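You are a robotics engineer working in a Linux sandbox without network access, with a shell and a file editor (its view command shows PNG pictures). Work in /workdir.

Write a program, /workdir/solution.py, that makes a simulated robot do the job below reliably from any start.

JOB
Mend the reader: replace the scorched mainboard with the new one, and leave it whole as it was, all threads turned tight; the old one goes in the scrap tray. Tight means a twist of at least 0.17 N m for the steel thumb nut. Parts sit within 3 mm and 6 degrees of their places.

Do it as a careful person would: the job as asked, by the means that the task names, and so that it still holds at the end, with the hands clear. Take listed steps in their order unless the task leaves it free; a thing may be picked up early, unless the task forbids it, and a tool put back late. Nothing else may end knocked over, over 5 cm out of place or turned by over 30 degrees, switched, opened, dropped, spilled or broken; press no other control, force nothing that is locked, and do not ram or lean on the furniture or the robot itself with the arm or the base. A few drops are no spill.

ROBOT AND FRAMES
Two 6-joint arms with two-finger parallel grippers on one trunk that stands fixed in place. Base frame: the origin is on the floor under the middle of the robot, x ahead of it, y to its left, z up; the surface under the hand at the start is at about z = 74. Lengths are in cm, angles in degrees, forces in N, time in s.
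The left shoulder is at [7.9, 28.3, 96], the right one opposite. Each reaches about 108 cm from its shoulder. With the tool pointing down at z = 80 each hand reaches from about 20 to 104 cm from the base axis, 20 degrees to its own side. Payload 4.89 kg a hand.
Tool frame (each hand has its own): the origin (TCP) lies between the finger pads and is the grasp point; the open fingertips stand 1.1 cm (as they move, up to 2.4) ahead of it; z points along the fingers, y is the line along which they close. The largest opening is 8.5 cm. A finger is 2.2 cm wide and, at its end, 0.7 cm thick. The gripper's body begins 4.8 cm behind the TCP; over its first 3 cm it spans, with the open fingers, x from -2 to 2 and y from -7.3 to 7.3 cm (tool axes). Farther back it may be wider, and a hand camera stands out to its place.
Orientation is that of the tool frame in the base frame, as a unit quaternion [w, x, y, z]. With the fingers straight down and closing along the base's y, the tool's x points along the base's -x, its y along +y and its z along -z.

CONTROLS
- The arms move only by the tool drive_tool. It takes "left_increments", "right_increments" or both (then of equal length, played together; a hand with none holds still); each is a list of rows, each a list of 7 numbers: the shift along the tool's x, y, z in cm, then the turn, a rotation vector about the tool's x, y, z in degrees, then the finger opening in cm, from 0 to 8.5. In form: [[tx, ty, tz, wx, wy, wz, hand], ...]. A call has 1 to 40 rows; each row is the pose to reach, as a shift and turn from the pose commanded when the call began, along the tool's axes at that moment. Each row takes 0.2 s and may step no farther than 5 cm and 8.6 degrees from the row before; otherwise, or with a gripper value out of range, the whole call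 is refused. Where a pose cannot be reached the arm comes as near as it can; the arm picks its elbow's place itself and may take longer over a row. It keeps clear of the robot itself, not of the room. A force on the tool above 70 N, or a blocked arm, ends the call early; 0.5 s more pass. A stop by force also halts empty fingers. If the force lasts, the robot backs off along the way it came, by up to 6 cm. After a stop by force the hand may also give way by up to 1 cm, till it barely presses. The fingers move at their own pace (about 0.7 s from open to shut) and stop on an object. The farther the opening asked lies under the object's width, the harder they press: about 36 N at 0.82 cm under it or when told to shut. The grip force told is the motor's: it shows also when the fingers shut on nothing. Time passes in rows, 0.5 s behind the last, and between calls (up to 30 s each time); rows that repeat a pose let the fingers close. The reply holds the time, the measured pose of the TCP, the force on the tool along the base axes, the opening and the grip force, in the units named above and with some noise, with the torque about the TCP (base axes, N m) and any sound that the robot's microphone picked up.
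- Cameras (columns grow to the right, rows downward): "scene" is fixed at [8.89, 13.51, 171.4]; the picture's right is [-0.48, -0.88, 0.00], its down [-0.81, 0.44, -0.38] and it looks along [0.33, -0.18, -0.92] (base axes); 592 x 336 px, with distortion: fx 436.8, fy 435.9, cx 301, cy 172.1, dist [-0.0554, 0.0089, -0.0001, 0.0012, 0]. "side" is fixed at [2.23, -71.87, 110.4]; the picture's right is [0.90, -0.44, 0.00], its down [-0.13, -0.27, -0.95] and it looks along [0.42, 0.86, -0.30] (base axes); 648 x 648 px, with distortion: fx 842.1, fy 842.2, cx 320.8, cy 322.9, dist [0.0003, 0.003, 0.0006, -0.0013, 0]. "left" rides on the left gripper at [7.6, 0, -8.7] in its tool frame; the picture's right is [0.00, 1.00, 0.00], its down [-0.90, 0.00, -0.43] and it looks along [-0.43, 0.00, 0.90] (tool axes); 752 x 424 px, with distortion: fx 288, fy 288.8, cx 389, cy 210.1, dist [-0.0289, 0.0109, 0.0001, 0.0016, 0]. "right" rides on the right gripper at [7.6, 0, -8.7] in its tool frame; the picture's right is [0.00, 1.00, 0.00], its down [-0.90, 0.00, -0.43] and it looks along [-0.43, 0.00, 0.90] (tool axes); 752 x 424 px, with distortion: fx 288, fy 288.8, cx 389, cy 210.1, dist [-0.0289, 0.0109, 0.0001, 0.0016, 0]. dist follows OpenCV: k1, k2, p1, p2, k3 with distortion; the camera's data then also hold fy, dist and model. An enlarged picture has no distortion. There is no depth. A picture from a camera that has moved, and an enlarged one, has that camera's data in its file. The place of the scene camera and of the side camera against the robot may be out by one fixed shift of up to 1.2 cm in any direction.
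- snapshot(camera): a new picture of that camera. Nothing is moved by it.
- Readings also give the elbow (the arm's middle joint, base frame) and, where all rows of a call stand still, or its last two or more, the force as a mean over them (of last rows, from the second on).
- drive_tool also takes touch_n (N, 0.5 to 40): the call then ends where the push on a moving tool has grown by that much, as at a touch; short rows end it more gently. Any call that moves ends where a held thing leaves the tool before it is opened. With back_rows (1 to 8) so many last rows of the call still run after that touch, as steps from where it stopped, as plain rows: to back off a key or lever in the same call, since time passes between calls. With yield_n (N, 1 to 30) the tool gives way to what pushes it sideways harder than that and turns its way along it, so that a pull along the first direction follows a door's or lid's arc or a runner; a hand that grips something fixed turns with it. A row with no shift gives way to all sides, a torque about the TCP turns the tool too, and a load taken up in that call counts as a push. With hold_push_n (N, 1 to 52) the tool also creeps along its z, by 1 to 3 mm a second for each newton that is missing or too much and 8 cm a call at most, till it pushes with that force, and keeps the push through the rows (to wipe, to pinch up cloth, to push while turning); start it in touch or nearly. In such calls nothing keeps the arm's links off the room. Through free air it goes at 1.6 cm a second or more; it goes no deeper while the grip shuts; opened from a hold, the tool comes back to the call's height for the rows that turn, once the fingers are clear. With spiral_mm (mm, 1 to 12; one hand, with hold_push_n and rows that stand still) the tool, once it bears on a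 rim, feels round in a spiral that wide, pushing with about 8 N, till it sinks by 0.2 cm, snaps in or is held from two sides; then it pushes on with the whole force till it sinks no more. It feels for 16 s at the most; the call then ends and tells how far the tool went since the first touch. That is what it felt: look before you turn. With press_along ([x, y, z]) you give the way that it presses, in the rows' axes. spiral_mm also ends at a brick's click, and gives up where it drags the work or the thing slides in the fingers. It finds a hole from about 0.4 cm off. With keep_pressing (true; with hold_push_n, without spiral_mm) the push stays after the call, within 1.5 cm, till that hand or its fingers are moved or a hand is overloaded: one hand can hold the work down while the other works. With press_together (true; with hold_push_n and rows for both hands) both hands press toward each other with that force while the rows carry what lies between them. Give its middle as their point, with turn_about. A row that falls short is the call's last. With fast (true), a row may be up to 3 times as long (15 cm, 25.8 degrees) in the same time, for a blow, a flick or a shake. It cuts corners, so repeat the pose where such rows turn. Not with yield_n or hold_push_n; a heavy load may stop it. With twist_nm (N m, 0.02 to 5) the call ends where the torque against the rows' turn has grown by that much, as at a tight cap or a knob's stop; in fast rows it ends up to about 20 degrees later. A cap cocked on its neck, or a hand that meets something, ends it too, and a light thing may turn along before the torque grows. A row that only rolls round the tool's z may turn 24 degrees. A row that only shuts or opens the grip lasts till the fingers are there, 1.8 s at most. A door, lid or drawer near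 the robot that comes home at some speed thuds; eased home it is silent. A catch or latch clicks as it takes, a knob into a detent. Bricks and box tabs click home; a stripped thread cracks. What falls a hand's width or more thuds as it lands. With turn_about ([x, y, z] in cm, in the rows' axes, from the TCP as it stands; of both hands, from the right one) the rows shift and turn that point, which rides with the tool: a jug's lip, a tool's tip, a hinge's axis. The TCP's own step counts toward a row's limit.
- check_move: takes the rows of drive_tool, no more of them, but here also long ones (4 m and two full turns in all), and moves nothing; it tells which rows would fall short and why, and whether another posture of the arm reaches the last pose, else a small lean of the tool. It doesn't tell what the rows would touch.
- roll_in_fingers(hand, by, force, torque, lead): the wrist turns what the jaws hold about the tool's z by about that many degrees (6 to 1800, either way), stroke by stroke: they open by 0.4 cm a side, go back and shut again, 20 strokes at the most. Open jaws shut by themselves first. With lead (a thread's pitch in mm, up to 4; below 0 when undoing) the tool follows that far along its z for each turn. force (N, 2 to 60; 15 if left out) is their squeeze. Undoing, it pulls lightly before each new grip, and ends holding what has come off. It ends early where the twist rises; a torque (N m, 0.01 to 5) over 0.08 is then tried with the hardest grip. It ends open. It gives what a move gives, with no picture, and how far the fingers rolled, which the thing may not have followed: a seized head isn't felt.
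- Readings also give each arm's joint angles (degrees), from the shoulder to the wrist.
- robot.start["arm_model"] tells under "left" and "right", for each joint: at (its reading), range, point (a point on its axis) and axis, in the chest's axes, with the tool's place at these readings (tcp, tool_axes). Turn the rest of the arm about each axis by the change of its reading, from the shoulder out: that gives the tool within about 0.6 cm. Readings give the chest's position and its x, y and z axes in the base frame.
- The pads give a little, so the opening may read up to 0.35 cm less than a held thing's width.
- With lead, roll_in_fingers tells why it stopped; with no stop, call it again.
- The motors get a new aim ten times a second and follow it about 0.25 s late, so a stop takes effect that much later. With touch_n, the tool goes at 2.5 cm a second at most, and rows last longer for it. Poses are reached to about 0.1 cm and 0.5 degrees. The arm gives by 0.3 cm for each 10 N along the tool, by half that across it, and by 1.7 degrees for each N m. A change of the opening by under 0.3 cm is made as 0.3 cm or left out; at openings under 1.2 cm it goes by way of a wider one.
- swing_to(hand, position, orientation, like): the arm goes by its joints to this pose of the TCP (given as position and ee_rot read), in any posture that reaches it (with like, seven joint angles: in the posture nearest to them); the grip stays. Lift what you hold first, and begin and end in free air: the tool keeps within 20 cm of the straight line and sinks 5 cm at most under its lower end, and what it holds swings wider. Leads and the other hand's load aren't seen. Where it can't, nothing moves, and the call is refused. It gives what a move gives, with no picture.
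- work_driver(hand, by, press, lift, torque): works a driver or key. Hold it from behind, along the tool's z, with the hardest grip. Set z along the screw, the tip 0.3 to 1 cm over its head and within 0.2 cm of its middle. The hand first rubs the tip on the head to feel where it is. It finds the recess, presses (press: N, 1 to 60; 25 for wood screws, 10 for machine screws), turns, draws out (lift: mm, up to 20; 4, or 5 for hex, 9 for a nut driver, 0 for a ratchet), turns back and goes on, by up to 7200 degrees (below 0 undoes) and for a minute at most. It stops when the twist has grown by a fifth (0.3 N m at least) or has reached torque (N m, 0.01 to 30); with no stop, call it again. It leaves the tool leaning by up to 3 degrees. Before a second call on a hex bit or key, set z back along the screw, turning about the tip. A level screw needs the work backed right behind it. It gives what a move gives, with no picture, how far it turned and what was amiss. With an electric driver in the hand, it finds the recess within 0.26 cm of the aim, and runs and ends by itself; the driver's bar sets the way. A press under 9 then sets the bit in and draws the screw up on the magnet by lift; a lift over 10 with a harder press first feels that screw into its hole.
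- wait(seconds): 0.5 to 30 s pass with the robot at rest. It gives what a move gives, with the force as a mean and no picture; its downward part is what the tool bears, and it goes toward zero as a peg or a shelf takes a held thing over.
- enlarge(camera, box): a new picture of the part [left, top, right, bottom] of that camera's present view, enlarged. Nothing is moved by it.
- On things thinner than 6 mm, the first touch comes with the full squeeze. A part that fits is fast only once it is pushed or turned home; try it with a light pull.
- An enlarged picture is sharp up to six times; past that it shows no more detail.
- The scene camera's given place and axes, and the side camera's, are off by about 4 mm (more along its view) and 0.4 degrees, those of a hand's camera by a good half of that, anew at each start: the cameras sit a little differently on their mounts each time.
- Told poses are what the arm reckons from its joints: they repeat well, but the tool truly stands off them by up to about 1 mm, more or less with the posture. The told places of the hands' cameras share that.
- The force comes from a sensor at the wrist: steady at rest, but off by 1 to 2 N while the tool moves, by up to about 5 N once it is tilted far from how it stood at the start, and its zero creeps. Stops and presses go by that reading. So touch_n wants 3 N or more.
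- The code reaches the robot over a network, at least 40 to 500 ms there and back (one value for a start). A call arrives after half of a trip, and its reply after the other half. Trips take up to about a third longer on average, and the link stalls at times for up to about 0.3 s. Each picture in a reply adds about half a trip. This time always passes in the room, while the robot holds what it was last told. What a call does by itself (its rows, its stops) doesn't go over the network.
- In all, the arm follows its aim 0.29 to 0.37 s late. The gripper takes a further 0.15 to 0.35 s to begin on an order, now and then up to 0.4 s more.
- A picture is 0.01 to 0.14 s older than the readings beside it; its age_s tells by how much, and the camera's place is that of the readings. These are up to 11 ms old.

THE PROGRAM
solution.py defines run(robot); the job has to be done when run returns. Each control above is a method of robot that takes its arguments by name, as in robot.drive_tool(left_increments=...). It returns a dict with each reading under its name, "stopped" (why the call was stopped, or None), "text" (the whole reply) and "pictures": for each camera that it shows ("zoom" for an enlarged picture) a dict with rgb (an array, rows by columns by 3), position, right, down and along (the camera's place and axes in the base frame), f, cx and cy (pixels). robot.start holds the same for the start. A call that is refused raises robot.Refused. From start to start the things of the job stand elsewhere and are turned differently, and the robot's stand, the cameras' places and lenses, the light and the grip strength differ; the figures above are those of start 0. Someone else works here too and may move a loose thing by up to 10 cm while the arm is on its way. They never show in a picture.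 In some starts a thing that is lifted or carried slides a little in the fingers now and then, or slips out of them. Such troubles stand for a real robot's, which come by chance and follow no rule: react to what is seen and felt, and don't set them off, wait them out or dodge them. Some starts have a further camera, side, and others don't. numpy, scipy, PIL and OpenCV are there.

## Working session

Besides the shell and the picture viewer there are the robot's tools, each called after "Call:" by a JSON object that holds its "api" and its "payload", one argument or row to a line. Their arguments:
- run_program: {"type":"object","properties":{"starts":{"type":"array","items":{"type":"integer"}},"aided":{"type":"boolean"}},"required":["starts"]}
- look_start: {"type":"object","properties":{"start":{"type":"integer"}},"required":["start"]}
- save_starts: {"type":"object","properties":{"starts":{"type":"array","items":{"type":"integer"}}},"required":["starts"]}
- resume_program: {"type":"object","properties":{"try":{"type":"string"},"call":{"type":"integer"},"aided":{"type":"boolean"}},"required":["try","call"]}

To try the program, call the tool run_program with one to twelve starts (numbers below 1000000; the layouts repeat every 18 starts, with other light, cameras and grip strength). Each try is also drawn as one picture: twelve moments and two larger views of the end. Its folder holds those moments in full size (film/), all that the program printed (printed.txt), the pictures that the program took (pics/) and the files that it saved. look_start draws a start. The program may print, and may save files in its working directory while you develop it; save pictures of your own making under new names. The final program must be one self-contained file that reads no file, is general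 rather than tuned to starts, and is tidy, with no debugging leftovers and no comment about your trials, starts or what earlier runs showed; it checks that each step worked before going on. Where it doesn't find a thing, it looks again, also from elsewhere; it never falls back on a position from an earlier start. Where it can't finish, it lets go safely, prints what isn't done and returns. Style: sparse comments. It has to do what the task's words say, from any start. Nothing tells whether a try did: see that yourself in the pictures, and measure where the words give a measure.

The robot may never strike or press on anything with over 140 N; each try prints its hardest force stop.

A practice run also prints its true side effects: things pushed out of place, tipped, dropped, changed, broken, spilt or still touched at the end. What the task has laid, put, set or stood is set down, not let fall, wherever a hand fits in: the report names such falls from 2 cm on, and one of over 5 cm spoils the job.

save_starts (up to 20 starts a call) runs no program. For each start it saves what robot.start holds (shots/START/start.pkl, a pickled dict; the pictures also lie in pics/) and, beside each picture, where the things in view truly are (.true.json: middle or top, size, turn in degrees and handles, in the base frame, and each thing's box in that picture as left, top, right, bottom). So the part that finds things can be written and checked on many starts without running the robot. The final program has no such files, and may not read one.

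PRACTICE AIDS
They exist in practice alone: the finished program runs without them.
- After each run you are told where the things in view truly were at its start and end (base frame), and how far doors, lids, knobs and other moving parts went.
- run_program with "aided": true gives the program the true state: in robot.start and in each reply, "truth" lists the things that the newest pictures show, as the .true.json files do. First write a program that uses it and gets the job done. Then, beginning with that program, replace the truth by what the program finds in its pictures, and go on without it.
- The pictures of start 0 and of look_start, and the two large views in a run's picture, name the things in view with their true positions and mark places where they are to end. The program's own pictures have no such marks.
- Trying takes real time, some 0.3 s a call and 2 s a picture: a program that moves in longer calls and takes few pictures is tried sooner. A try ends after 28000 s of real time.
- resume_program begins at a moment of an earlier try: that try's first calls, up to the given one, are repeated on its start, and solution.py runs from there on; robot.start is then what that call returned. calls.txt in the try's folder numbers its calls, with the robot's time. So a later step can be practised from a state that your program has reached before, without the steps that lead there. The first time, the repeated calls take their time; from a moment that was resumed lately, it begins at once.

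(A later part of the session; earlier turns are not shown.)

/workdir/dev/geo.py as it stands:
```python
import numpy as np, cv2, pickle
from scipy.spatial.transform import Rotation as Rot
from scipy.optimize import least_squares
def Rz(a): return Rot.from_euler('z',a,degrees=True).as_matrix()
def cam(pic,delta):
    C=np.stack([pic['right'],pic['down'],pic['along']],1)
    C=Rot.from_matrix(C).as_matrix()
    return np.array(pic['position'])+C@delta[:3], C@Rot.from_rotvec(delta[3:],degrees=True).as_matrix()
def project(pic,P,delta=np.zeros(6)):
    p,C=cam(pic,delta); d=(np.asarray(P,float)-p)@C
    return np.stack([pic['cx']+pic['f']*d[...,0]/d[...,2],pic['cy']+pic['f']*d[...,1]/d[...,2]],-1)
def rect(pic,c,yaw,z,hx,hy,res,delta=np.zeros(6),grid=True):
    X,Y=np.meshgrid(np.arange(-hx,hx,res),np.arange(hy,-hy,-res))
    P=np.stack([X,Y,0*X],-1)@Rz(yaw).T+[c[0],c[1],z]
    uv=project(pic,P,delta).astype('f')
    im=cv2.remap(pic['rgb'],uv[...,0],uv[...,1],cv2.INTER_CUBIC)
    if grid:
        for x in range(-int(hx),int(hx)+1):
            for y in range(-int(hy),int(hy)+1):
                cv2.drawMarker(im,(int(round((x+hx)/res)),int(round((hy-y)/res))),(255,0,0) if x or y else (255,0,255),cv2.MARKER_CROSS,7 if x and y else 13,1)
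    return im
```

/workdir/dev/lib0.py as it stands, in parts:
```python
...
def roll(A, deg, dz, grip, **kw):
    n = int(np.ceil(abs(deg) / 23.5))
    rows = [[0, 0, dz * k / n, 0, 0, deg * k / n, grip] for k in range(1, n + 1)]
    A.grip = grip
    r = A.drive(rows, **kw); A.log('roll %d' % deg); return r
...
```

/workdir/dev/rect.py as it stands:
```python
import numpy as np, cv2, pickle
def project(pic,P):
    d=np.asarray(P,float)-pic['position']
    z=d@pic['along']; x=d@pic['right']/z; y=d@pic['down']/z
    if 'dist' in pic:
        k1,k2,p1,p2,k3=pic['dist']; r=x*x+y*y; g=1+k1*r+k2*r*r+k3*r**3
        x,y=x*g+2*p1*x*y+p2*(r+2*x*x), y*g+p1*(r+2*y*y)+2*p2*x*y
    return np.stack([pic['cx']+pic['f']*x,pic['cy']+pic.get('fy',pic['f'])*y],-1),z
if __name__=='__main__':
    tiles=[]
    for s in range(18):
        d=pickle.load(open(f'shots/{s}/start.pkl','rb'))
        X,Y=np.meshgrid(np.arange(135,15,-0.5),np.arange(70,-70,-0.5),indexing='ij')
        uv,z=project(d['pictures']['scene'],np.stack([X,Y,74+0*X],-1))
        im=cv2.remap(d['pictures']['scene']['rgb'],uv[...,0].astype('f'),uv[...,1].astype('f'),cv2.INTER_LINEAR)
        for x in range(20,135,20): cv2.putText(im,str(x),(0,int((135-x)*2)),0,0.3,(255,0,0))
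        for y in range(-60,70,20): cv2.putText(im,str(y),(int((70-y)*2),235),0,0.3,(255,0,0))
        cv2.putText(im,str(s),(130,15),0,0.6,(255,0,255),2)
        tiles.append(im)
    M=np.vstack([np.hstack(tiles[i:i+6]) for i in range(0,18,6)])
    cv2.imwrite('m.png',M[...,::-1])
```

```bash
cd /workdir/dev; cat > truth.py <<'EOF'
import json,glob,pickle,numpy as np
def load(s):
    d=pickle.load(open(f'/workdir/shots/{s}/start.pkl','rb'))
    T={}
    for f in glob.glob(f'/workdir/shots/{s}/pics/*.true.json'):
        for t in json.load(open(f))['things']:
            if 'centre' in t and 'yaw' in t: T[t['name']]=(np.array(t['centre']),t['yaw'])
    return d,T
EOF
python3 - <<'EOF'
from truth import *
from rect import project
import cv2
from geo import Rz
rows=[]
names=['cover','tray','board','table','boss','leaf']
st={n:[] for n in names}
tiles=[]
for s in range(54):
    d,T=load(s)
    if s>=18:
        d0,T0=load(s%18)
        if abs(T0['yellow cover'][0]-T['yellow cover'][0]).max()>0.05: print('differs',s)
    for cam in ('scene','left','right'):
        pic=d['pictures'][cam]; im=pic['rgb']
        def col(name,pts,z):
            c,y=T[name]; P=np.c_[np.array(pts,float),np.zeros(len(pts))]@Rz(y).T+[c[0],c[1],z]
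            uv,dd=project(pic,P); uv=uv.round().astype(int)
            ok=(uv[:,0]>=0)&(uv[:,0]<im.shape[1])&(uv[:,1]>=0)&(uv[:,1]<(im.shape[0] if cam=='scene' else 250))
            return np.median(im[uv[ok,1],uv[ok,0]],0) if ok.sum()>len(pts)/2 else np.full(3,np.nan)
        g=lambda xs,ys:[(x,y) for x in xs for y in ys]
        f=im.astype(float); m=(f[...,2]-f[...,0])>0.18*f.mean(2)
        tab=np.median(f[m],0)
        r=[tab,col('yellow cover',g([-5,0,5],[-4,4]),78),col('scrap tray',g([-3,0,3],[-2,0,2]),74.4),col('mainboard',g(np.linspace(-2,1,5),np.linspace(-2,0.5,5)),75.8)]
        rows.append((s,cam,r))
    tiles.append(cv2.resize(d['pictures']['left' if s%2 else 'right']['rgb'],(188,106),interpolation=cv2.INTER_AREA))
for cam in ('scene','left','right'):
    A=np.array([r for s,c,r in rows if c==cam])
    print(cam)
    for i,n in enumerate(['table','cover','tray','board']):
        v=A[:,i]; ch=v/v.mean(1,keepdims=True)
        print('  ',n,'lum',np.nanpercentile(v.mean(1),[0,10,50,90,100]).round(),'r',np.nanpercentile(ch[:,0],[2,10,50,90,98]).round(2),'g',np.nanpercentile(ch[:,1],[2,50,98]).round(2),'b',np.nanpercentile(ch[:,2],[2,10,50,90,98]).round(2))
print([s for s in range(54) if 'side' not in load(s)[0]['pictures']])
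cv2.imwrite('../m.png',np.vstack([np.hstack(tiles[i:i+9]) for i in range(0,54,9)])[...,::-1])
EOF
```

```text
differs 25
differs 43
scene
   table lum [ 87.  97. 111. 127. 167.] r [0.73 0.74 0.78 0.82 0.84] g [1.03 1.05 1.07] b [1.11 1.12 1.17 1.22 1.23]
   cover lum [ 77. 114. 133. 148. 195.] r [1.17 1.33 1.4  1.43 1.45] g [1.18 1.24 1.27] b [0.32 0.33 0.36 0.44 0.66]
   tray lum [ 76.  90. 101. 118. 157.] r [1.51 1.6  1.72 1.77 1.79] g [0.63 0.68 0.79] b [0.55 0.56 0.61 0.66 0.7 ]
   board lum [ 89. 107. 130. 152. 189.] r [0.99 1.01 1.05 1.09 1.11] g [1.06 1.09 1.12] b [0.79 0.81 0.86 0.89 0.94]
left
   table lum [ 83.  93. 106. 130. 151.] r [0.73 0.75 0.78 0.82 0.84] g [1.03 1.05 1.07] b [1.11 1.13 1.17 1.2  1.22]
   cover lum [117. 122. 133. 157. 165.] r [1.34 1.37 1.4  1.45 1.46] g [1.21 1.24 1.26] b [0.31 0.33 0.35 0.4  0.42]
   tray lum [ 83.  92. 100. 112. 114.] r [1.69 1.71 1.74 1.81 1.82] g [0.63 0.67 0.7 ] b [0.54 0.55 0.59 0.6  0.62]
   board lum [104. 111. 133. 157. 164.] r [1.   1.03 1.06 1.1  1.13] g [1.06 1.09 1.11] b [0.79 0.81 0.85 0.89 0.92]
right
   table lum [ 92. 100. 110. 137. 162.] r [0.72 0.74 0.78 0.81 0.82] g [1.03 1.05 1.07] b [1.13 1.13 1.17 1.22 1.23]
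   cover lum [109. 114. 130. 146. 156.] r [1.34 1.37 1.4  1.44 1.45] g [1.24 1.26 1.28] b [0.3  0.31 0.34 0.38 0.38]
   tray lum [ 83.  93. 110. 120. 146.] r [1.48 1.54 1.67 1.77 1.79] g [0.65 0.71 0.77] b [0.55 0.56 0.63 0.71 0.74]
   board lum [115. 116. 130. 164. 194.] r [0.98 1.01 1.04 1.08 1.08] g [1.07 1.09 1.11] b [0.81 0.83 0.86 0.91 0.93]
[]
```

View /workdir/m.png

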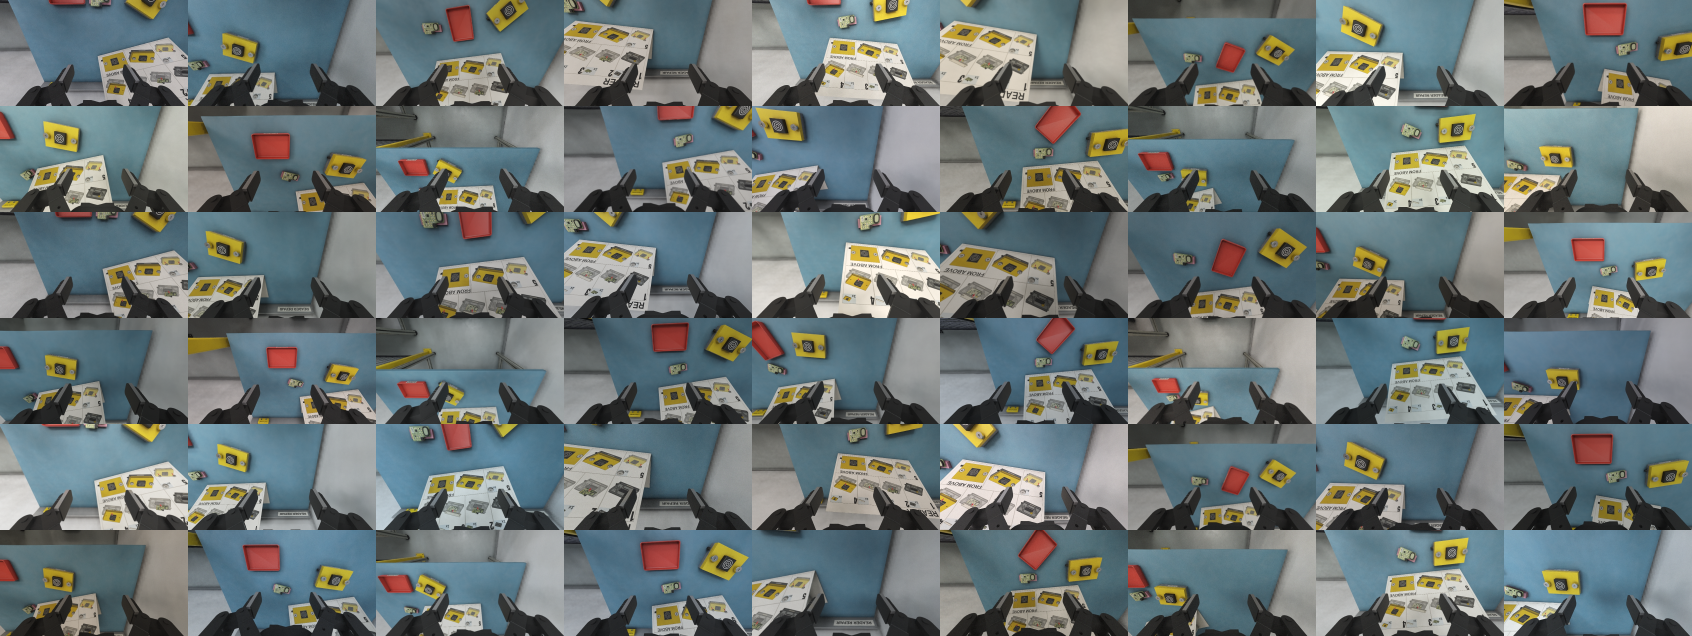

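```bash
cd /workdir/dev; cat > p0_head.py <<'EOF'
"""Replace the scorched mainboard of the reader. Lengths in cm, angles in degrees."""
import cv2
import numpy as np
from scipy.ndimage import gaussian_filter1d, map_coordinates
from scipy.optimize import least_squares
from scipy.spatial.transform import Rotation

UP = np.array([0.0, 0.0, 1.0])


class Trouble(Exception):
    """A step that could not be done."""


# ---------------------------------------------------------------- poses

def frame(at=(0, 0, 0), yaw=0.0, rot=None):
    pose = np.eye(4)
    pose[:3, :3] = turn(UP * yaw) if rot is None else rot
    pose[:3, 3] = at
    return pose


def turn(vector):
    return Rotation.from_rotvec(vector, degrees=True).as_matrix()


def rotvec(rot):
    return Rotation.from_matrix(rot).as_rotvec(degrees=True)


def apply(pose, points):
    return np.asarray(points, float) @ pose[:3, :3].T + pose[:3, 3]


def inverse(pose):
    return np.linalg.inv(pose)


def shifted(pose, by):
    return frame(pose[:3, 3] + by, rot=pose[:3, :3])


def raised(pose, by):
    return shifted(pose, UP * by)


def nudged(pose, change):
    return pose @ frame(change[:3], rot=turn(change[3:6]))


def heading(pose):
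    return float(np.degrees(np.arctan2(pose[1, 0], pose[0, 0])))


def tilt(pose):
    return float(np.degrees(np.arccos(np.clip(abs(pose[2, 2]), 0, 1))))


def wrap(angle):
    return (angle + 180.0) % 360.0 - 180.0


def apart(a, b):
    return float(np.linalg.norm(a[:2, 3] - b[:2, 3]))


EOF
cat > p1_vision.py <<'EOF'
# ---------------------------------------------------------------- pictures

MAT_COLOUR = np.array([0.78, 1.05, 1.17]) * 110
BRIGHT = np.array([0.34, 0.33, 0.33])
YELLOW = np.array([0.5, 0.3, -0.8])
GREEN = np.array([-0.2, 1.2, -1.0])
WARM = np.array([1.2, 0.0, -0.8])
NEUTRAL = np.array([1.4, 0.0, -1.2])
RED = np.array([1.0, -0.5, -0.5])


def white_balance(rgb):
    pixels = rgb.reshape(-1, 3).astype(float)
    mat = pixels[pixels[:, 2] - pixels[:, 0] > 0.18 * pixels.mean(1)]
    return MAT_COLOUR / np.median(mat, 0) if len(mat) > 2000 else np.ones(3)


def ramp(value, low, high):
    return np.clip((value - low) / (high - low), 0, 1)


def colour_classes(rgb):
    light = rgb.mean(-1)
    r, g, b = np.moveaxis(rgb / (light[..., None] + 4), -1, 0)
    yellow = ramp(g - b, 0.45, 0.65) * ramp(light, 30, 50)
    mat = ramp(b - r, 0.16, 0.28) * ramp(light, 35, 50) * ramp(light, 175, 155)
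    neutral = ramp(abs(b - r), 0.24, 0.14) * ramp(abs(g - b), 0.2, 0.1)
    return {
        'mat': mat,
        'yellow': yellow,
        'red': ramp(r - g, 0.45, 0.7) * ramp(g - b, -0.12, -0.04),
        'green': ramp(g - b, 0.06, 0.16) * ramp(r - g, 0.22, 0.12) * (1 - yellow) * ramp(light, 55, 75),
        'dark': ramp(light, 85, 55) * ramp(abs(b - r), 0.4, 0.25),
        'white': neutral * ramp(light, 135, 165),
        'grey': neutral * ramp(light, 35, 55),
    }


def shaded(points, eye, pose, boxes):
    """Which points lie behind one of the boxes (given in pose), seen from the eye."""
    hidden = np.zeros(points.shape[:-1], bool)
    local = inverse(pose)
    start = apply(local, eye)
    ray = apply(local, points) - start
    ray[abs(ray) < 1e-9] = 1e-9
    for low, high in boxes:
        a, b = (np.array(low) - start) / ray, (np.array(high) - start) / ray
        enter, leave = np.minimum(a, b).max(-1), np.maximum(a, b).min(-1)
        hidden |= (enter < leave) & (enter < 0.995) & (leave > 0)
    return hidden


class View:
    """A picture with its camera, and the things known to stand in the way."""

    def __init__(self, picture, gain, mount=np.zeros(6), screens=()):
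        self.rgb = (picture['rgb'] * gain).astype(np.float32)
        axes = np.stack([picture['right'], picture['down'], picture['along']], 1)
        self.told = frame(picture['position'], rot=Rotation.from_matrix(axes).as_matrix())
        self.pose = nudged(self.told, mount)
        self.focus = np.array([picture['f'], picture.get('fy', picture['f'])])
        self.centre = np.array([picture['cx'], picture['cy']])
        self.dist = picture.get('dist', np.zeros(5))
        self.screens = list(screens)

    @property
    def eye(self):
        return self.pose[:3, 3]

    def project(self, points, pose=None):
        local = apply(inverse(self.pose if pose is None else pose), points)
        x, y = np.moveaxis(local[..., :2] / np.maximum(local[..., 2:], 0.1), -1, 0)
        k1, k2, p1, p2, k3 = self.dist
        r = np.minimum(x * x + y * y, 3.0)
        scale = 1 + r * (k1 + r * (k2 + r * k3))
        x, y = x * scale + 2 * p1 * x * y + p2 * (r + 2 * x * x), y * scale + p1 * (r + 2 * y * y) + 2 * p2 * x * y
        return np.stack([x, y], -1) * self.focus + self.centre

    def sees(self, points):
        pixels = self.project(points)
        seen = ((pixels > 2) & (pixels < np.array(self.rgb.shape[1::-1]) - 3)).all(-1)
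        for pose, boxes in self.screens:
            seen &= ~shaded(points, self.eye, pose, boxes)
        return seen

    def classes_at(self, points):
        """Colour classes at a grid of points, all zero where they are not seen."""
        pixels = self.project(points).astype(np.float32)
        step = np.median(np.linalg.norm(np.diff(pixels, axis=0), axis=-1)) if len(pixels) > 1 else 1.0
        source = cv2.GaussianBlur(self.rgb, (0, 0), np.clip(0.35 * step, 0.6, 4.0))
        seen = self.sees(points)
        found = colour_classes(cv2.remap(source, pixels[..., 0], pixels[..., 1], cv2.INTER_LINEAR))
        found['seen'] = seen
        return {name: (value * seen).astype(np.float32) for name, value in found.items()}


def plane_grid(centre, half, step, z):
    xs, ys = (c + np.arange(-h, h + step / 2, step) for c, h in zip(centre, np.broadcast_to(half, 2)))
    x, y = np.meshgrid(xs, ys, indexing='ij')
    return np.stack([x, y, np.full_like(x, z)], -1)


# ---------------------------------------------------------------- edges

class Edge:
    """Points along a level outline that runs anticlockwise round its face.

    tint: the colour that the face has more of than its surround; wall: depth of the side below it
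    (None leaves out the side that faces the camera); reach: how far off it can be told from others.
    """

    def __init__(self, corners, z, tint, wall=0.0, reach=2.0, spacing=0.3, trim=0.2, closed=True):
        corners = np.array(corners, float)
        ends = np.roll(corners, -1, 0)
        points, tangents = [], []
        for a, b in list(zip(corners, ends))[:None if closed else -1]:
            length = np.linalg.norm(b - a)
            count = max(1, int((length - 2 * trim) / spacing))
            for s in trim + (np.arange(count) + 0.5) / count * (length - 2 * trim):
                points.append([*(a + (b - a) * s / length), z])
                tangents.append([*((b - a) / length), 0.0])
        self.points, self.tangents = np.array(points), np.array(tangents)
        self.outward = np.cross(self.tangents, UP)
        self.tint, self.wall, self.reach = tint, wall, reach

    def visible(self, eye):
        facing = ((eye - self.points) * self.outward).sum(1) > 0
        if self.wall is None:
            return self.points[~facing], self.tangents[~facing]
        return self.points - np.outer(facing, UP) * self.wall, self.tangents


def rectangle(hx, hy, cx=0.0, cy=0.0):
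    return [(cx - hx, cy - hy), (cx + hx, cy - hy), (cx + hx, cy + hy), (cx - hx, cy + hy)]


def ring(radius, z, tint, centre=(0, 0), count=24, **options):
    angles = np.arange(count) * 2 * np.pi / count
    corners = np.stack([np.cos(angles), np.sin(angles)], 1) * radius / np.cos(np.pi / count) + centre
    return Edge(corners, z, tint, spacing=9.0, trim=0.0, **options)


def trace(view, shape, pose, reach):
    """Look across each visible edge point for the colour step that belongs to it."""
    eye = apply(inverse(pose), view.eye)
    found = []
    for edge in shape.edges:
        if edge.reach < reach:
            continue
        local, tangents = edge.visible(eye)
        keep = view.sees(apply(pose, local)) & ~shaded(local, eye, np.eye(4), shape.screens)
        if not keep.any():
            continue
        local, tangents = local[keep], tangents[keep]
        pixels = view.project(apply(pose, local))
        along = view.project(apply(pose, local + 0.01 * tangents)) - pixels
        along /= np.linalg.norm(along, axis=1, keepdims=True)
        normal = np.stack([-along[:, 1], along[:, 0]], 1)
        scale = view.focus[0] / np.linalg.norm(local - eye, axis=1)
        span = max(3.0, reach * float(np.median(scale)))
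        blur = max(1.0, span / 14)
        steps = np.arange(-np.ceil(span + 2), np.ceil(span + 2) + 0.1, 0.5)
        grid = (pixels[:, None, None] + normal[:, None, None] * steps[:, None, None]
                + along[:, None, None] * np.linspace(-2, 2, 5)[:, None])
        channel = view.rgb @ edge.tint.astype(np.float32)
        profile = map_coordinates(channel, [grid[..., 1], grid[..., 0]], order=1, mode='nearest').mean(-1)
        drop = -gaussian_filter1d(profile, 2 * blur, axis=1, order=1, mode='nearest') * 5 * blur
        peak = np.zeros_like(drop, bool)
        peak[:, 1:-1] = (drop[:, 1:-1] >= drop[:, :-2]) & (drop[:, 1:-1] > drop[:, 2:])
        merit = np.where(peak, np.sqrt(np.maximum(drop, 0)) * np.exp(-0.5 * (steps / span) ** 2), 0)
        best = np.clip(merit.argmax(1), 1, len(steps) - 2)
        before, top, after = (drop[np.arange(len(best)), best + k] for k in (-1, 0, 1))
        offset = steps[best] + 0.25 * (before - after) / np.minimum(before - 2 * top + after, -1e-6)
        weight = ramp(top, 3, 12) * (merit.max(1) > 0)
        found.append(np.column_stack([local, pixels + normal * np.nan_to_num(offset)[:, None], normal, scale, weight]))
    return np.vstack(found) if found else np.zeros((0, 9))


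def misfit(view, marks, pose, camera=None):
    """Distance, in cm at the part, between traced edges and the model's."""
    pixels = view.project(apply(pose, marks[:, :3]), camera)
    return ((pixels - marks[:, 3:5]) * marks[:, 5:7]).sum(1) / marks[:, 7]


def robust(error, weight, scale):
    return weight * np.sign(error) * np.sqrt(np.log1p((error / scale) ** 2))


def support(view, shape, pose):
    """The share of the visible edge points that the picture bears out, and their number."""
    marks = trace(view, shape, pose, 0.08)
    if len(marks) < 12:
        return 0.0, len(marks)
    near = abs(misfit(view, marks, pose)) < np.maximum(0.045, 1.0 / marks[:, 7])
    return float((near & (marks[:, 8] > 0.4)).mean()), len(marks)


LEVEL = (9, 9, 1e-4, 1e-3, 1e-3, 90)
LOOSE = (9, 9, 2.0, 10, 10, 90)


def refine(views, shape, guess, freedom=LEVEL, reach=0.9):
    """Fit a part's edges; freedom is how far each of the six pose numbers may stray."""
    freedom = np.array(freedom, float)
    pivot = frame(UP * shape.face)
    x = np.zeros(6)

    def posed(values):
        return nudged(guess @ pivot, values * freedom) @ inverse(pivot)

    for span in [r for r in (1.5, 0.9, 0.5, 0.3) if r <= reach] + [0.2, 0.12, 0.08]:
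        marks = [trace(view, shape, posed(x), span) for view in views]
        if sum(len(m) for m in marks) < 12:
            return posed(x), 0.0
        scale = max(0.015, span / 5)

        def errors(values):
            pose = posed(values)
            parts = [robust(misfit(view, m, pose), m[:, 8], scale) for view, m in zip(views, marks)]
            return np.concatenate(parts + [values * 3])

        x = least_squares(errors, x, x_scale='jac', max_nfev=25).x
    shares = np.array([support(view, shape, posed(x)) for view in views])
    return posed(x), float(shares[:, 0] @ shares[:, 1] / max(shares[:, 1].sum(), 1))


def fit_mount(views, shape, guess):
    """Find how a hand camera really sits, from views of one part lying level at a known height."""
    spread = np.array([9, 9, 90, 0.3, 0.3, 0.3, 0.3, 0.3, 0.3])
    x = np.zeros(9)
    for span in (0.9, 0.5, 0.2, 0.12, 0.08):
        marks = [trace(view, shape, guess @ frame([*x[:2], 0], x[2]), span) for view in views]

        def errors(values):
            pose = guess @ frame([*values[:2], 0], values[2])
            parts = [robust(misfit(view, m, pose, nudged(view.told, values[3:])), m[:, 8], max(0.015, span / 5))
                     for view, m in zip(views, marks)]
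            return np.concatenate(parts + [values / spread * 2])

        x = least_squares(errors, x, x_scale='jac', max_nfev=25).x
        for view in views:
            view.pose = nudged(view.told, x[3:])
    pose = guess @ frame([*x[:2], 0], x[2])
    return x[3:], pose, min(support(view, shape, pose)[0] for view in views)


def search(view, shape, centre, radius, z, count=3):
    """Places near the centre where the colours match a part lying level with its foot at z."""
    step = shape.grain if np.max(radius) < 25 else 1.5 * shape.grain
    half = int(np.ceil(shape.radius / step)) + 5
    grid = plane_grid(centre[:2], np.array(radius) + half * step, step, z + shape.face)
    classes = view.classes_at(grid)
    local = plane_grid((0, 0), half * step, step, 0.0)
    best, yaws = np.full(grid.shape[:2], -9.0), np.zeros(grid.shape[:2])
    for yaw in np.arange(0, shape.period, 6.0):
        x, y, _ = np.moveaxis(local @ turn(UP * yaw), -1, 0)
        score = 0
        for name, weight, region in shape.patches:
            mask = region(x, y).astype(np.float32)
            score = score + weight * cv2.filter2D(classes[name], -1, mask / mask.sum(), borderType=cv2.BORDER_CONSTANT)
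        yaws[score > best] = yaw
        best = np.maximum(best, score)
    best, yaws, grid = (a[half:-half, half:-half] for a in (best, yaws, grid))
    places = []
    for _ in range(count):
        at = np.unravel_index(best.argmax(), best.shape)
        places.append((frame([*grid[at][:2], z], yaws[at]), float(best[at])))
        best[np.linalg.norm(grid - grid[at], axis=-1) < 0.7 * shape.radius] = -9
    return places


EOF
cat > p2_parts.py <<'EOF'
# ---------------------------------------------------------------- the parts (origin under the middle)

def within(hx, hy, cx=0.0, cy=0.0):
    return lambda x, y: (abs(x - cx) <= hx) & (abs(y - cy) <= hy)


def band(hx, hy, width):
    return lambda x, y: within(hx + width, hy + width)(x, y) & ~within(hx, hy)(x, y)


def disc(inner, outer):
    return lambda x, y: (np.hypot(x, y) >= inner) & (np.hypot(x, y) <= outer)


def oval(hx, hy, centre, count=28):
    angles = np.arange(count) * 2 * np.pi / count
    unit = np.stack([np.cos(angles), np.sin(angles)], 1)
    return np.sign(unit) * abs(unit) ** (2 / 3) * (hx, hy) + centre


class Shape:
    def __init__(self, half, face, edges, patches, period, grain=0.25, screens=()):
        self.half = np.array(half, float)
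        self.boxes = [((-half[0], -half[1], 0.0), half)]
        self.face, self.edges, self.patches = face, edges, patches
        self.period, self.grain, self.screens = period, grain, screens
        self.radius = float(np.hypot(*half[:2]))


STUDS = (-6.1, 6.1)
STUD_TOP = 5.4
STUD_BOXES = [((x - 0.45, -0.45, 2.7), (x + 0.45, 0.45, STUD_TOP + 0.1)) for x in STUDS]

COVER = Shape(
    (7.5, 5.5, 3.6), 2.0,
    [Edge(rectangle(7.5, 5.5), 2.0, YELLOW, wall=2.0, spacing=0.4),
     Edge(rectangle(2.4, 2.6), 3.45, -YELLOW, wall=1.45)]
    + [ring(r + side * 0.09, 3.6, BRIGHT * side, reach=0.2) for r in (0.56, 1.15, 1.74) for side in (-1, 1)],
    [('yellow', 0.55, band(4.4, 3.4, 1.8)), ('yellow', -0.3, within(2, 2)), ('dark', 0.15, within(2, 2)),
     ('yellow', -0.4, band(7.7, 5.7, 1.2)), ('mat', 0.3, band(7.9, 5.9, 1.0))],
    180, 0.3, [((-2.3, -2.5, 2.0), (2.3, 2.5, 3.3))])

HOUSING = Shape(
    (7.5, 5.5, STUD_TOP), 2.0,
    [Edge(rectangle(7.5, 5.5), 2.0, WARM, wall=None),
     Edge(rectangle(7.5, 5.5), 2.0, BRIGHT, reach=0.2, spacing=0.5),
     Edge(rectangle(7.2, 5.2), 2.0, -BRIGHT, reach=0.3, spacing=0.5)],
    [('grey', 0.55, band(6.0, 4.0, 1.3)), ('mat', -0.4, within(7.3, 5.3)), ('mat', 0.45, band(7.8, 5.8, 1.2))],
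    180, 0.3, STUD_BOXES)

BAR = Shape(
    (6.9, 1.3, 0.8), 0.8,
    [Edge(rectangle(6.9, 1.3), 0.8, BRIGHT, wall=None, spacing=0.2),
     Edge(rectangle(6.9, 1.3), 0.8, WARM, wall=0.8, reach=0.0, spacing=0.2)]
    + [ring(0.38, 0.8, -BRIGHT, (x, 0), 16, reach=0.3) for x in STUDS],
    [('white', 1.0, within(6.7, 1.1)), ('white', -0.8, band(7.1, 1.6, 1.0))],
    180, 0.2)

SPEAKER = (-2.75, -0.7)
BOARD = Shape(
    (4.2, 2.8, 1.05), 0.4,
    [Edge([(0.5, 2.8), (4.0, 2.8)][::-1], 0.4, GREEN, closed=False, trim=0.0, spacing=0.15),
     Edge([(4.2, -2.6), (4.2, 2.6)], 0.4, GREEN, closed=False, trim=0.0, spacing=0.15),
     Edge([(-3.8, -2.8), (4.0, -2.8)], 0.4, GREEN, closed=False, trim=0.0, spacing=0.15),
     Edge([(-4.2, 0.7), (-4.2, -2.4)], 0.4, GREEN, closed=False, trim=0.0, spacing=0.15),
     Edge(oval(0.85, 1.38, SPEAKER), 1.0, BRIGHT, trim=0.0, spacing=0.2, reach=0.9)],
    [('green', 0.6, lambda x, y: within(2.4, 2.6, 1.7)(x, y) & ~within(2.2, 1.9, 0.9)(x, y)),
     ('green', 0.15, within(0.6, 1.1, *SPEAKER)), ('green', -0.5, band(4.4, 3.0, 0.8)),
     ('green', -0.15, within(1.4, 0.6, -2.7, 2.1)),
     ('dark', 0.3, lambda x, y: within(1.25, 1.8, *SPEAKER)(x, y) & ~within(0.85, 1.3, *SPEAKER)(x, y))],
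    360, 0.2, [((-4.0, -2.5, 0.4), (-1.5, 1.1, 0.9)), ((-1.0, 1.45, 0.4), (0.2, 2.8, 1.05))])

NUT = Shape(
    (1.2, 1.2, 1.5), 1.5,
    [ring(1.17, 1.42, BRIGHT, count=48), ring(0.345, 1.42, -BRIGHT, reach=0.3)],
    [('grey', 1.0, disc(0.45, 1.1)), ('grey', -0.8, disc(1.45, 2.0))],
    1, 0.12)

TRAY = Shape(
    (8.0, 5.75, 2.6), 2.6,
    [Edge(rectangle(8.0, 5.75), 2.6, RED, wall=None, trim=1.2)],
    [('red', 1.0, band(5.5, 3.6, 1.9)), ('red', -0.8, band(8.3, 6.0, 1.2))],
    180, 0.3)

EOF
cat > vt.py <<'EOF'
import pickle
exec(open('/workdir/dev/p0_head.py').read()+open('/workdir/dev/p1_vision.py').read()+open('/workdir/dev/p2_parts.py').read())
def tip(gap): return float(np.interp(gap,[0,2.4,4,5.6,7,8.5],[2.4,2.4,2.26,2.0,1.65,1.12]))
def fingers(gap):
    e=tip(gap); h=gap/2
    b=[((-3.8,-4.5,-20),(3.8,4.5,-4.8))]
    for lo,hi,z0,z1,w in ((h-0.05,h+1.6,e-4,e+0.08,1.25),(min(h,1.2),7.5,-6,e-3.4,2.1)):
        b+=[((-w,lo,z0),(w,hi,z1)),((-w,-hi,z0),(w,-lo,z1))]
    return b
def mk(d,gain,mount=np.zeros(6)):
    return View(d['pic'],gain,mount,[(frame(d['p'],rot=d['R']),fingers(d['gap']))])
def draw(view,shape,pose,scale=1):
    im=np.clip(view.rgb,0,255).astype('u1').copy()
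    m=trace(view,shape,pose,0.08); e=misfit(view,m,pose); px=view.project(apply(pose,m[:,:3]))
    for p,ee,w,s in zip(px,e,m[:,8],m[:,7]):
        cv2.circle(im,(int(p[0]*16),int(p[1]*16)),20,(0,255,0) if abs(ee)<max(0.045,1/s) and w>0.4 else (255,0,0),-1,cv2.LINE_AA,4)
    return cv2.resize(im,(int(752*scale),int(424*scale)),interpolation=cv2.INTER_AREA)
def sheet(ims,cols,name='/workdir/m.png'):
    ims=list(ims)
    while len(ims)%cols: ims.append(ims[0]*0)
    cv2.imwrite(name,np.vstack([np.hstack(ims[i:i+cols]) for i in range(0,len(ims),cols)])[...,::-1])
def diag(views,shape,pose):
    import copy
    for i,ed in enumerate(shape.edges):
        s=copy.copy(shape); e2=copy.copy(ed); e2.reach=9; s.edges=[e2]; out=[]
        for v in views:
            m=trace(v,s,pose,0.12)
            if len(m): 
                e=-misfit(v,m,pose); ok=m[:,8]>0.4
                if ok.sum()>3: out.append('%+.3f/%.3f(%d/%d)'%(np.median(e[ok]),1.48*np.median(abs(e[ok]-np.median(e[ok]))),ok.sum(),len(m)))
        print('  edge',i,' '.join(out))
def ps(p): return '%s yaw %.2f tilt %.2f'%(p[:3,3].round(3),heading(p),tilt(p))
EOF
cat > t1.py <<'EOF'
from vt import *
import time
D=pickle.load(open('d008.pkl','rb'))
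gain=white_balance(pickle.load(open('../shots/0/start.pkl','rb'))['pictures']['left']['rgb']); print(gain)
V=[mk(d,gain) for d in D[:6]]
t=time.time(); mount,pose,q=fit_mount(V,COVER,frame([48.2,38.2,74],-90)); print(mount.round(3),ps(pose),q,time.time()-t); np.save('mount0.npy',mount)
diag(V,COVER,pose)
ims=[draw(V[5],COVER,pose,0.75)]
for name,sh,idx,g in (('bar',BAR,(6,7,8),frame([40,40,74],-90)),('nut',NUT,(9,10,11),frame([34,30,74])),('housing',HOUSING,(26,27,29,30),frame([39.6,15.2,74],-116)),('board',BOARD,(18,19,21),frame([40,-5.5,75.4],-93)),('tray',TRAY,(25,),frame([36,-20.3,74],-90))):
    V=[mk(D[i],gain,mount) for i in idx]
    t=time.time(); pose,q=refine(V,sh,g,reach=0.3); print(name,ps(pose),q,time.time()-t)
    p2,q=refine(V,sh,g,LOOSE,reach=0.3); print('   loose',ps(p2),q)
    diag(V,sh,pose); ims.append(draw(V[0],sh,pose,0.75))
sheet(ims,3)
EOF
python3 t1.py
```

```text
[1.03373494 1.06944444 1.05491803]
[ 0.033 -0.116 -0.071  0.089 -0.225  0.554] [48.275 38.149 74.   ] yaw -90.86 tilt 0.00 0.8527397260273972 0.554602861404419
  edge 0 -0.006/0.020(68/68) +0.004/0.010(68/68) -0.008/0.009(68/68) +0.008/0.011(71/71) -0.015/0.012(88/88) +0.006/0.006(110/110)
  edge 1 -0.020/0.052(60/60) -0.009/0.024(38/38) -0.028/0.014(60/60) -0.013/0.011(44/44) -0.024/0.030(60/60) -0.022/0.018(60/60)
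  edge 2 +0.006/0.017(24/24) +0.012/0.017(24/24) +0.005/0.012(24/24) +0.003/0.016(24/24) -0.001/0.008(24/24) -0.002/0.006(24/24)
  edge 3 -0.009/0.017(24/24) -0.017/0.020(24/24) -0.010/0.010(24/24) -0.012/0.009(24/24) -0.009/0.008(24/24) -0.009/0.007(24/24)
  edge 4 +0.017/0.020(24/24) +0.024/0.014(24/24) +0.014/0.009(24/24) +0.016/0.009(24/24) +0.012/0.010(24/24) +0.009/0.005(24/24)
  edge 5 -0.001/0.020(24/24) -0.003/0.015(22/22) -0.003/0.011(24/24) +0.002/0.018(24/24) +0.000/0.012(24/24) +0.001/0.008(24/24)
  edge 6 +0.029/0.018(24/24) +0.040/0.010(18/18) +0.025/0.012(24/24) +0.024/0.009(24/24) +0.021/0.008(24/24) +0.019/0.004(24/24)
  edge 7 +0.009/0.019(24/24) +0.009/0.010(18/18) +0.005/0.014(24/24) +0.006/0.011(24/24) +0.008/0.011(24/24) +0.009/0.007(24/24)
bar [40.062 39.995 74.   ] yaw -90.96 tilt 0.00 0.9976019184652278 0.1319441795349121
   loose [40.087 39.997 73.986] yaw -90.95 tilt 2.26 0.9952038369304557
  edge 0 -0.003/0.014(143/143) +0.006/0.005(89/89) +0.009/0.005(89/89)
  edge 1 +0.002/0.013(143/143) -0.019/0.021(156/156) -0.007/0.030(156/156)
  edge 2 -0.012/0.011(16/16) -0.014/0.025(16/16) -0.012/0.011(16/16)
  edge 3 -0.005/0.015(16/16) -0.015/0.028(16/16) -0.025/0.024(16/16)
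nut [34.038 29.953 74.   ] yaw 0.06 tilt 0.00 0.9398148148148148 0.16975140571594238
   loose [34.108 29.972 73.95 ] yaw 0.06 tilt 2.44 0.9583333333333334
  edge 0 +0.020/0.017(48/48) +0.010/0.024(48/48) +0.007/0.036(48/48)
  edge 1 -0.002/0.021(24/24) -0.008/0.013(24/24) -0.000/0.028(24/24)
housing [39.654 15.152 74.   ] yaw -116.80 tilt 0.00 0.42799023596419855 0.3094038963317871
   loose [39.638 15.135 73.892] yaw -116.85 tilt 0.11 0.7975609756097561
  edge 0 -0.065/0.015(127/127) -0.037/0.058(153/155) -0.048/0.025(156/156) -0.025/0.030(124/126)
  edge 1 -0.075/0.016(76/76) -0.034/0.054(92/93) -0.054/0.032(93/94) -0.038/0.027(73/74)
  edge 2 -0.139/0.042(74/74) -0.117/0.061(90/90) -0.125/0.053(90/90) -0.099/0.041(74/74)
board [40.012 -5.616 75.4  ] yaw -93.43 tilt 0.00 0.8509719222462203 0.15059876441955566
   loose [40.016 -5.61  75.431] yaw -93.45 tilt 0.95 0.8444924406047516
  edge 0 +0.039/0.003(23/23) +0.011/0.003(23/23) +0.033/0.002(23/23)
  edge 1 -0.000/0.003(34/34) +0.016/0.004(34/34) -0.001/0.003(34/34)
  edge 2 +0.009/0.005(52/52) +0.006/0.006(52/52) -0.004/0.005(52/52)
  edge 3 +0.028/0.005(20/20) +0.019/0.002(20/20)
  edge 4 -0.033/0.114(30/32) -0.010/0.066(28/32) -0.069/0.132(32/32)
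tray [ 36.033 -20.482  74.   ] yaw -90.53 tilt 0.00 1.0 0.06220054626464844
   loose [ 36.048 -20.477  73.937] yaw -90.55 tilt 0.10 1.0
  edge 0 -0.013/0.018(119/119)
```

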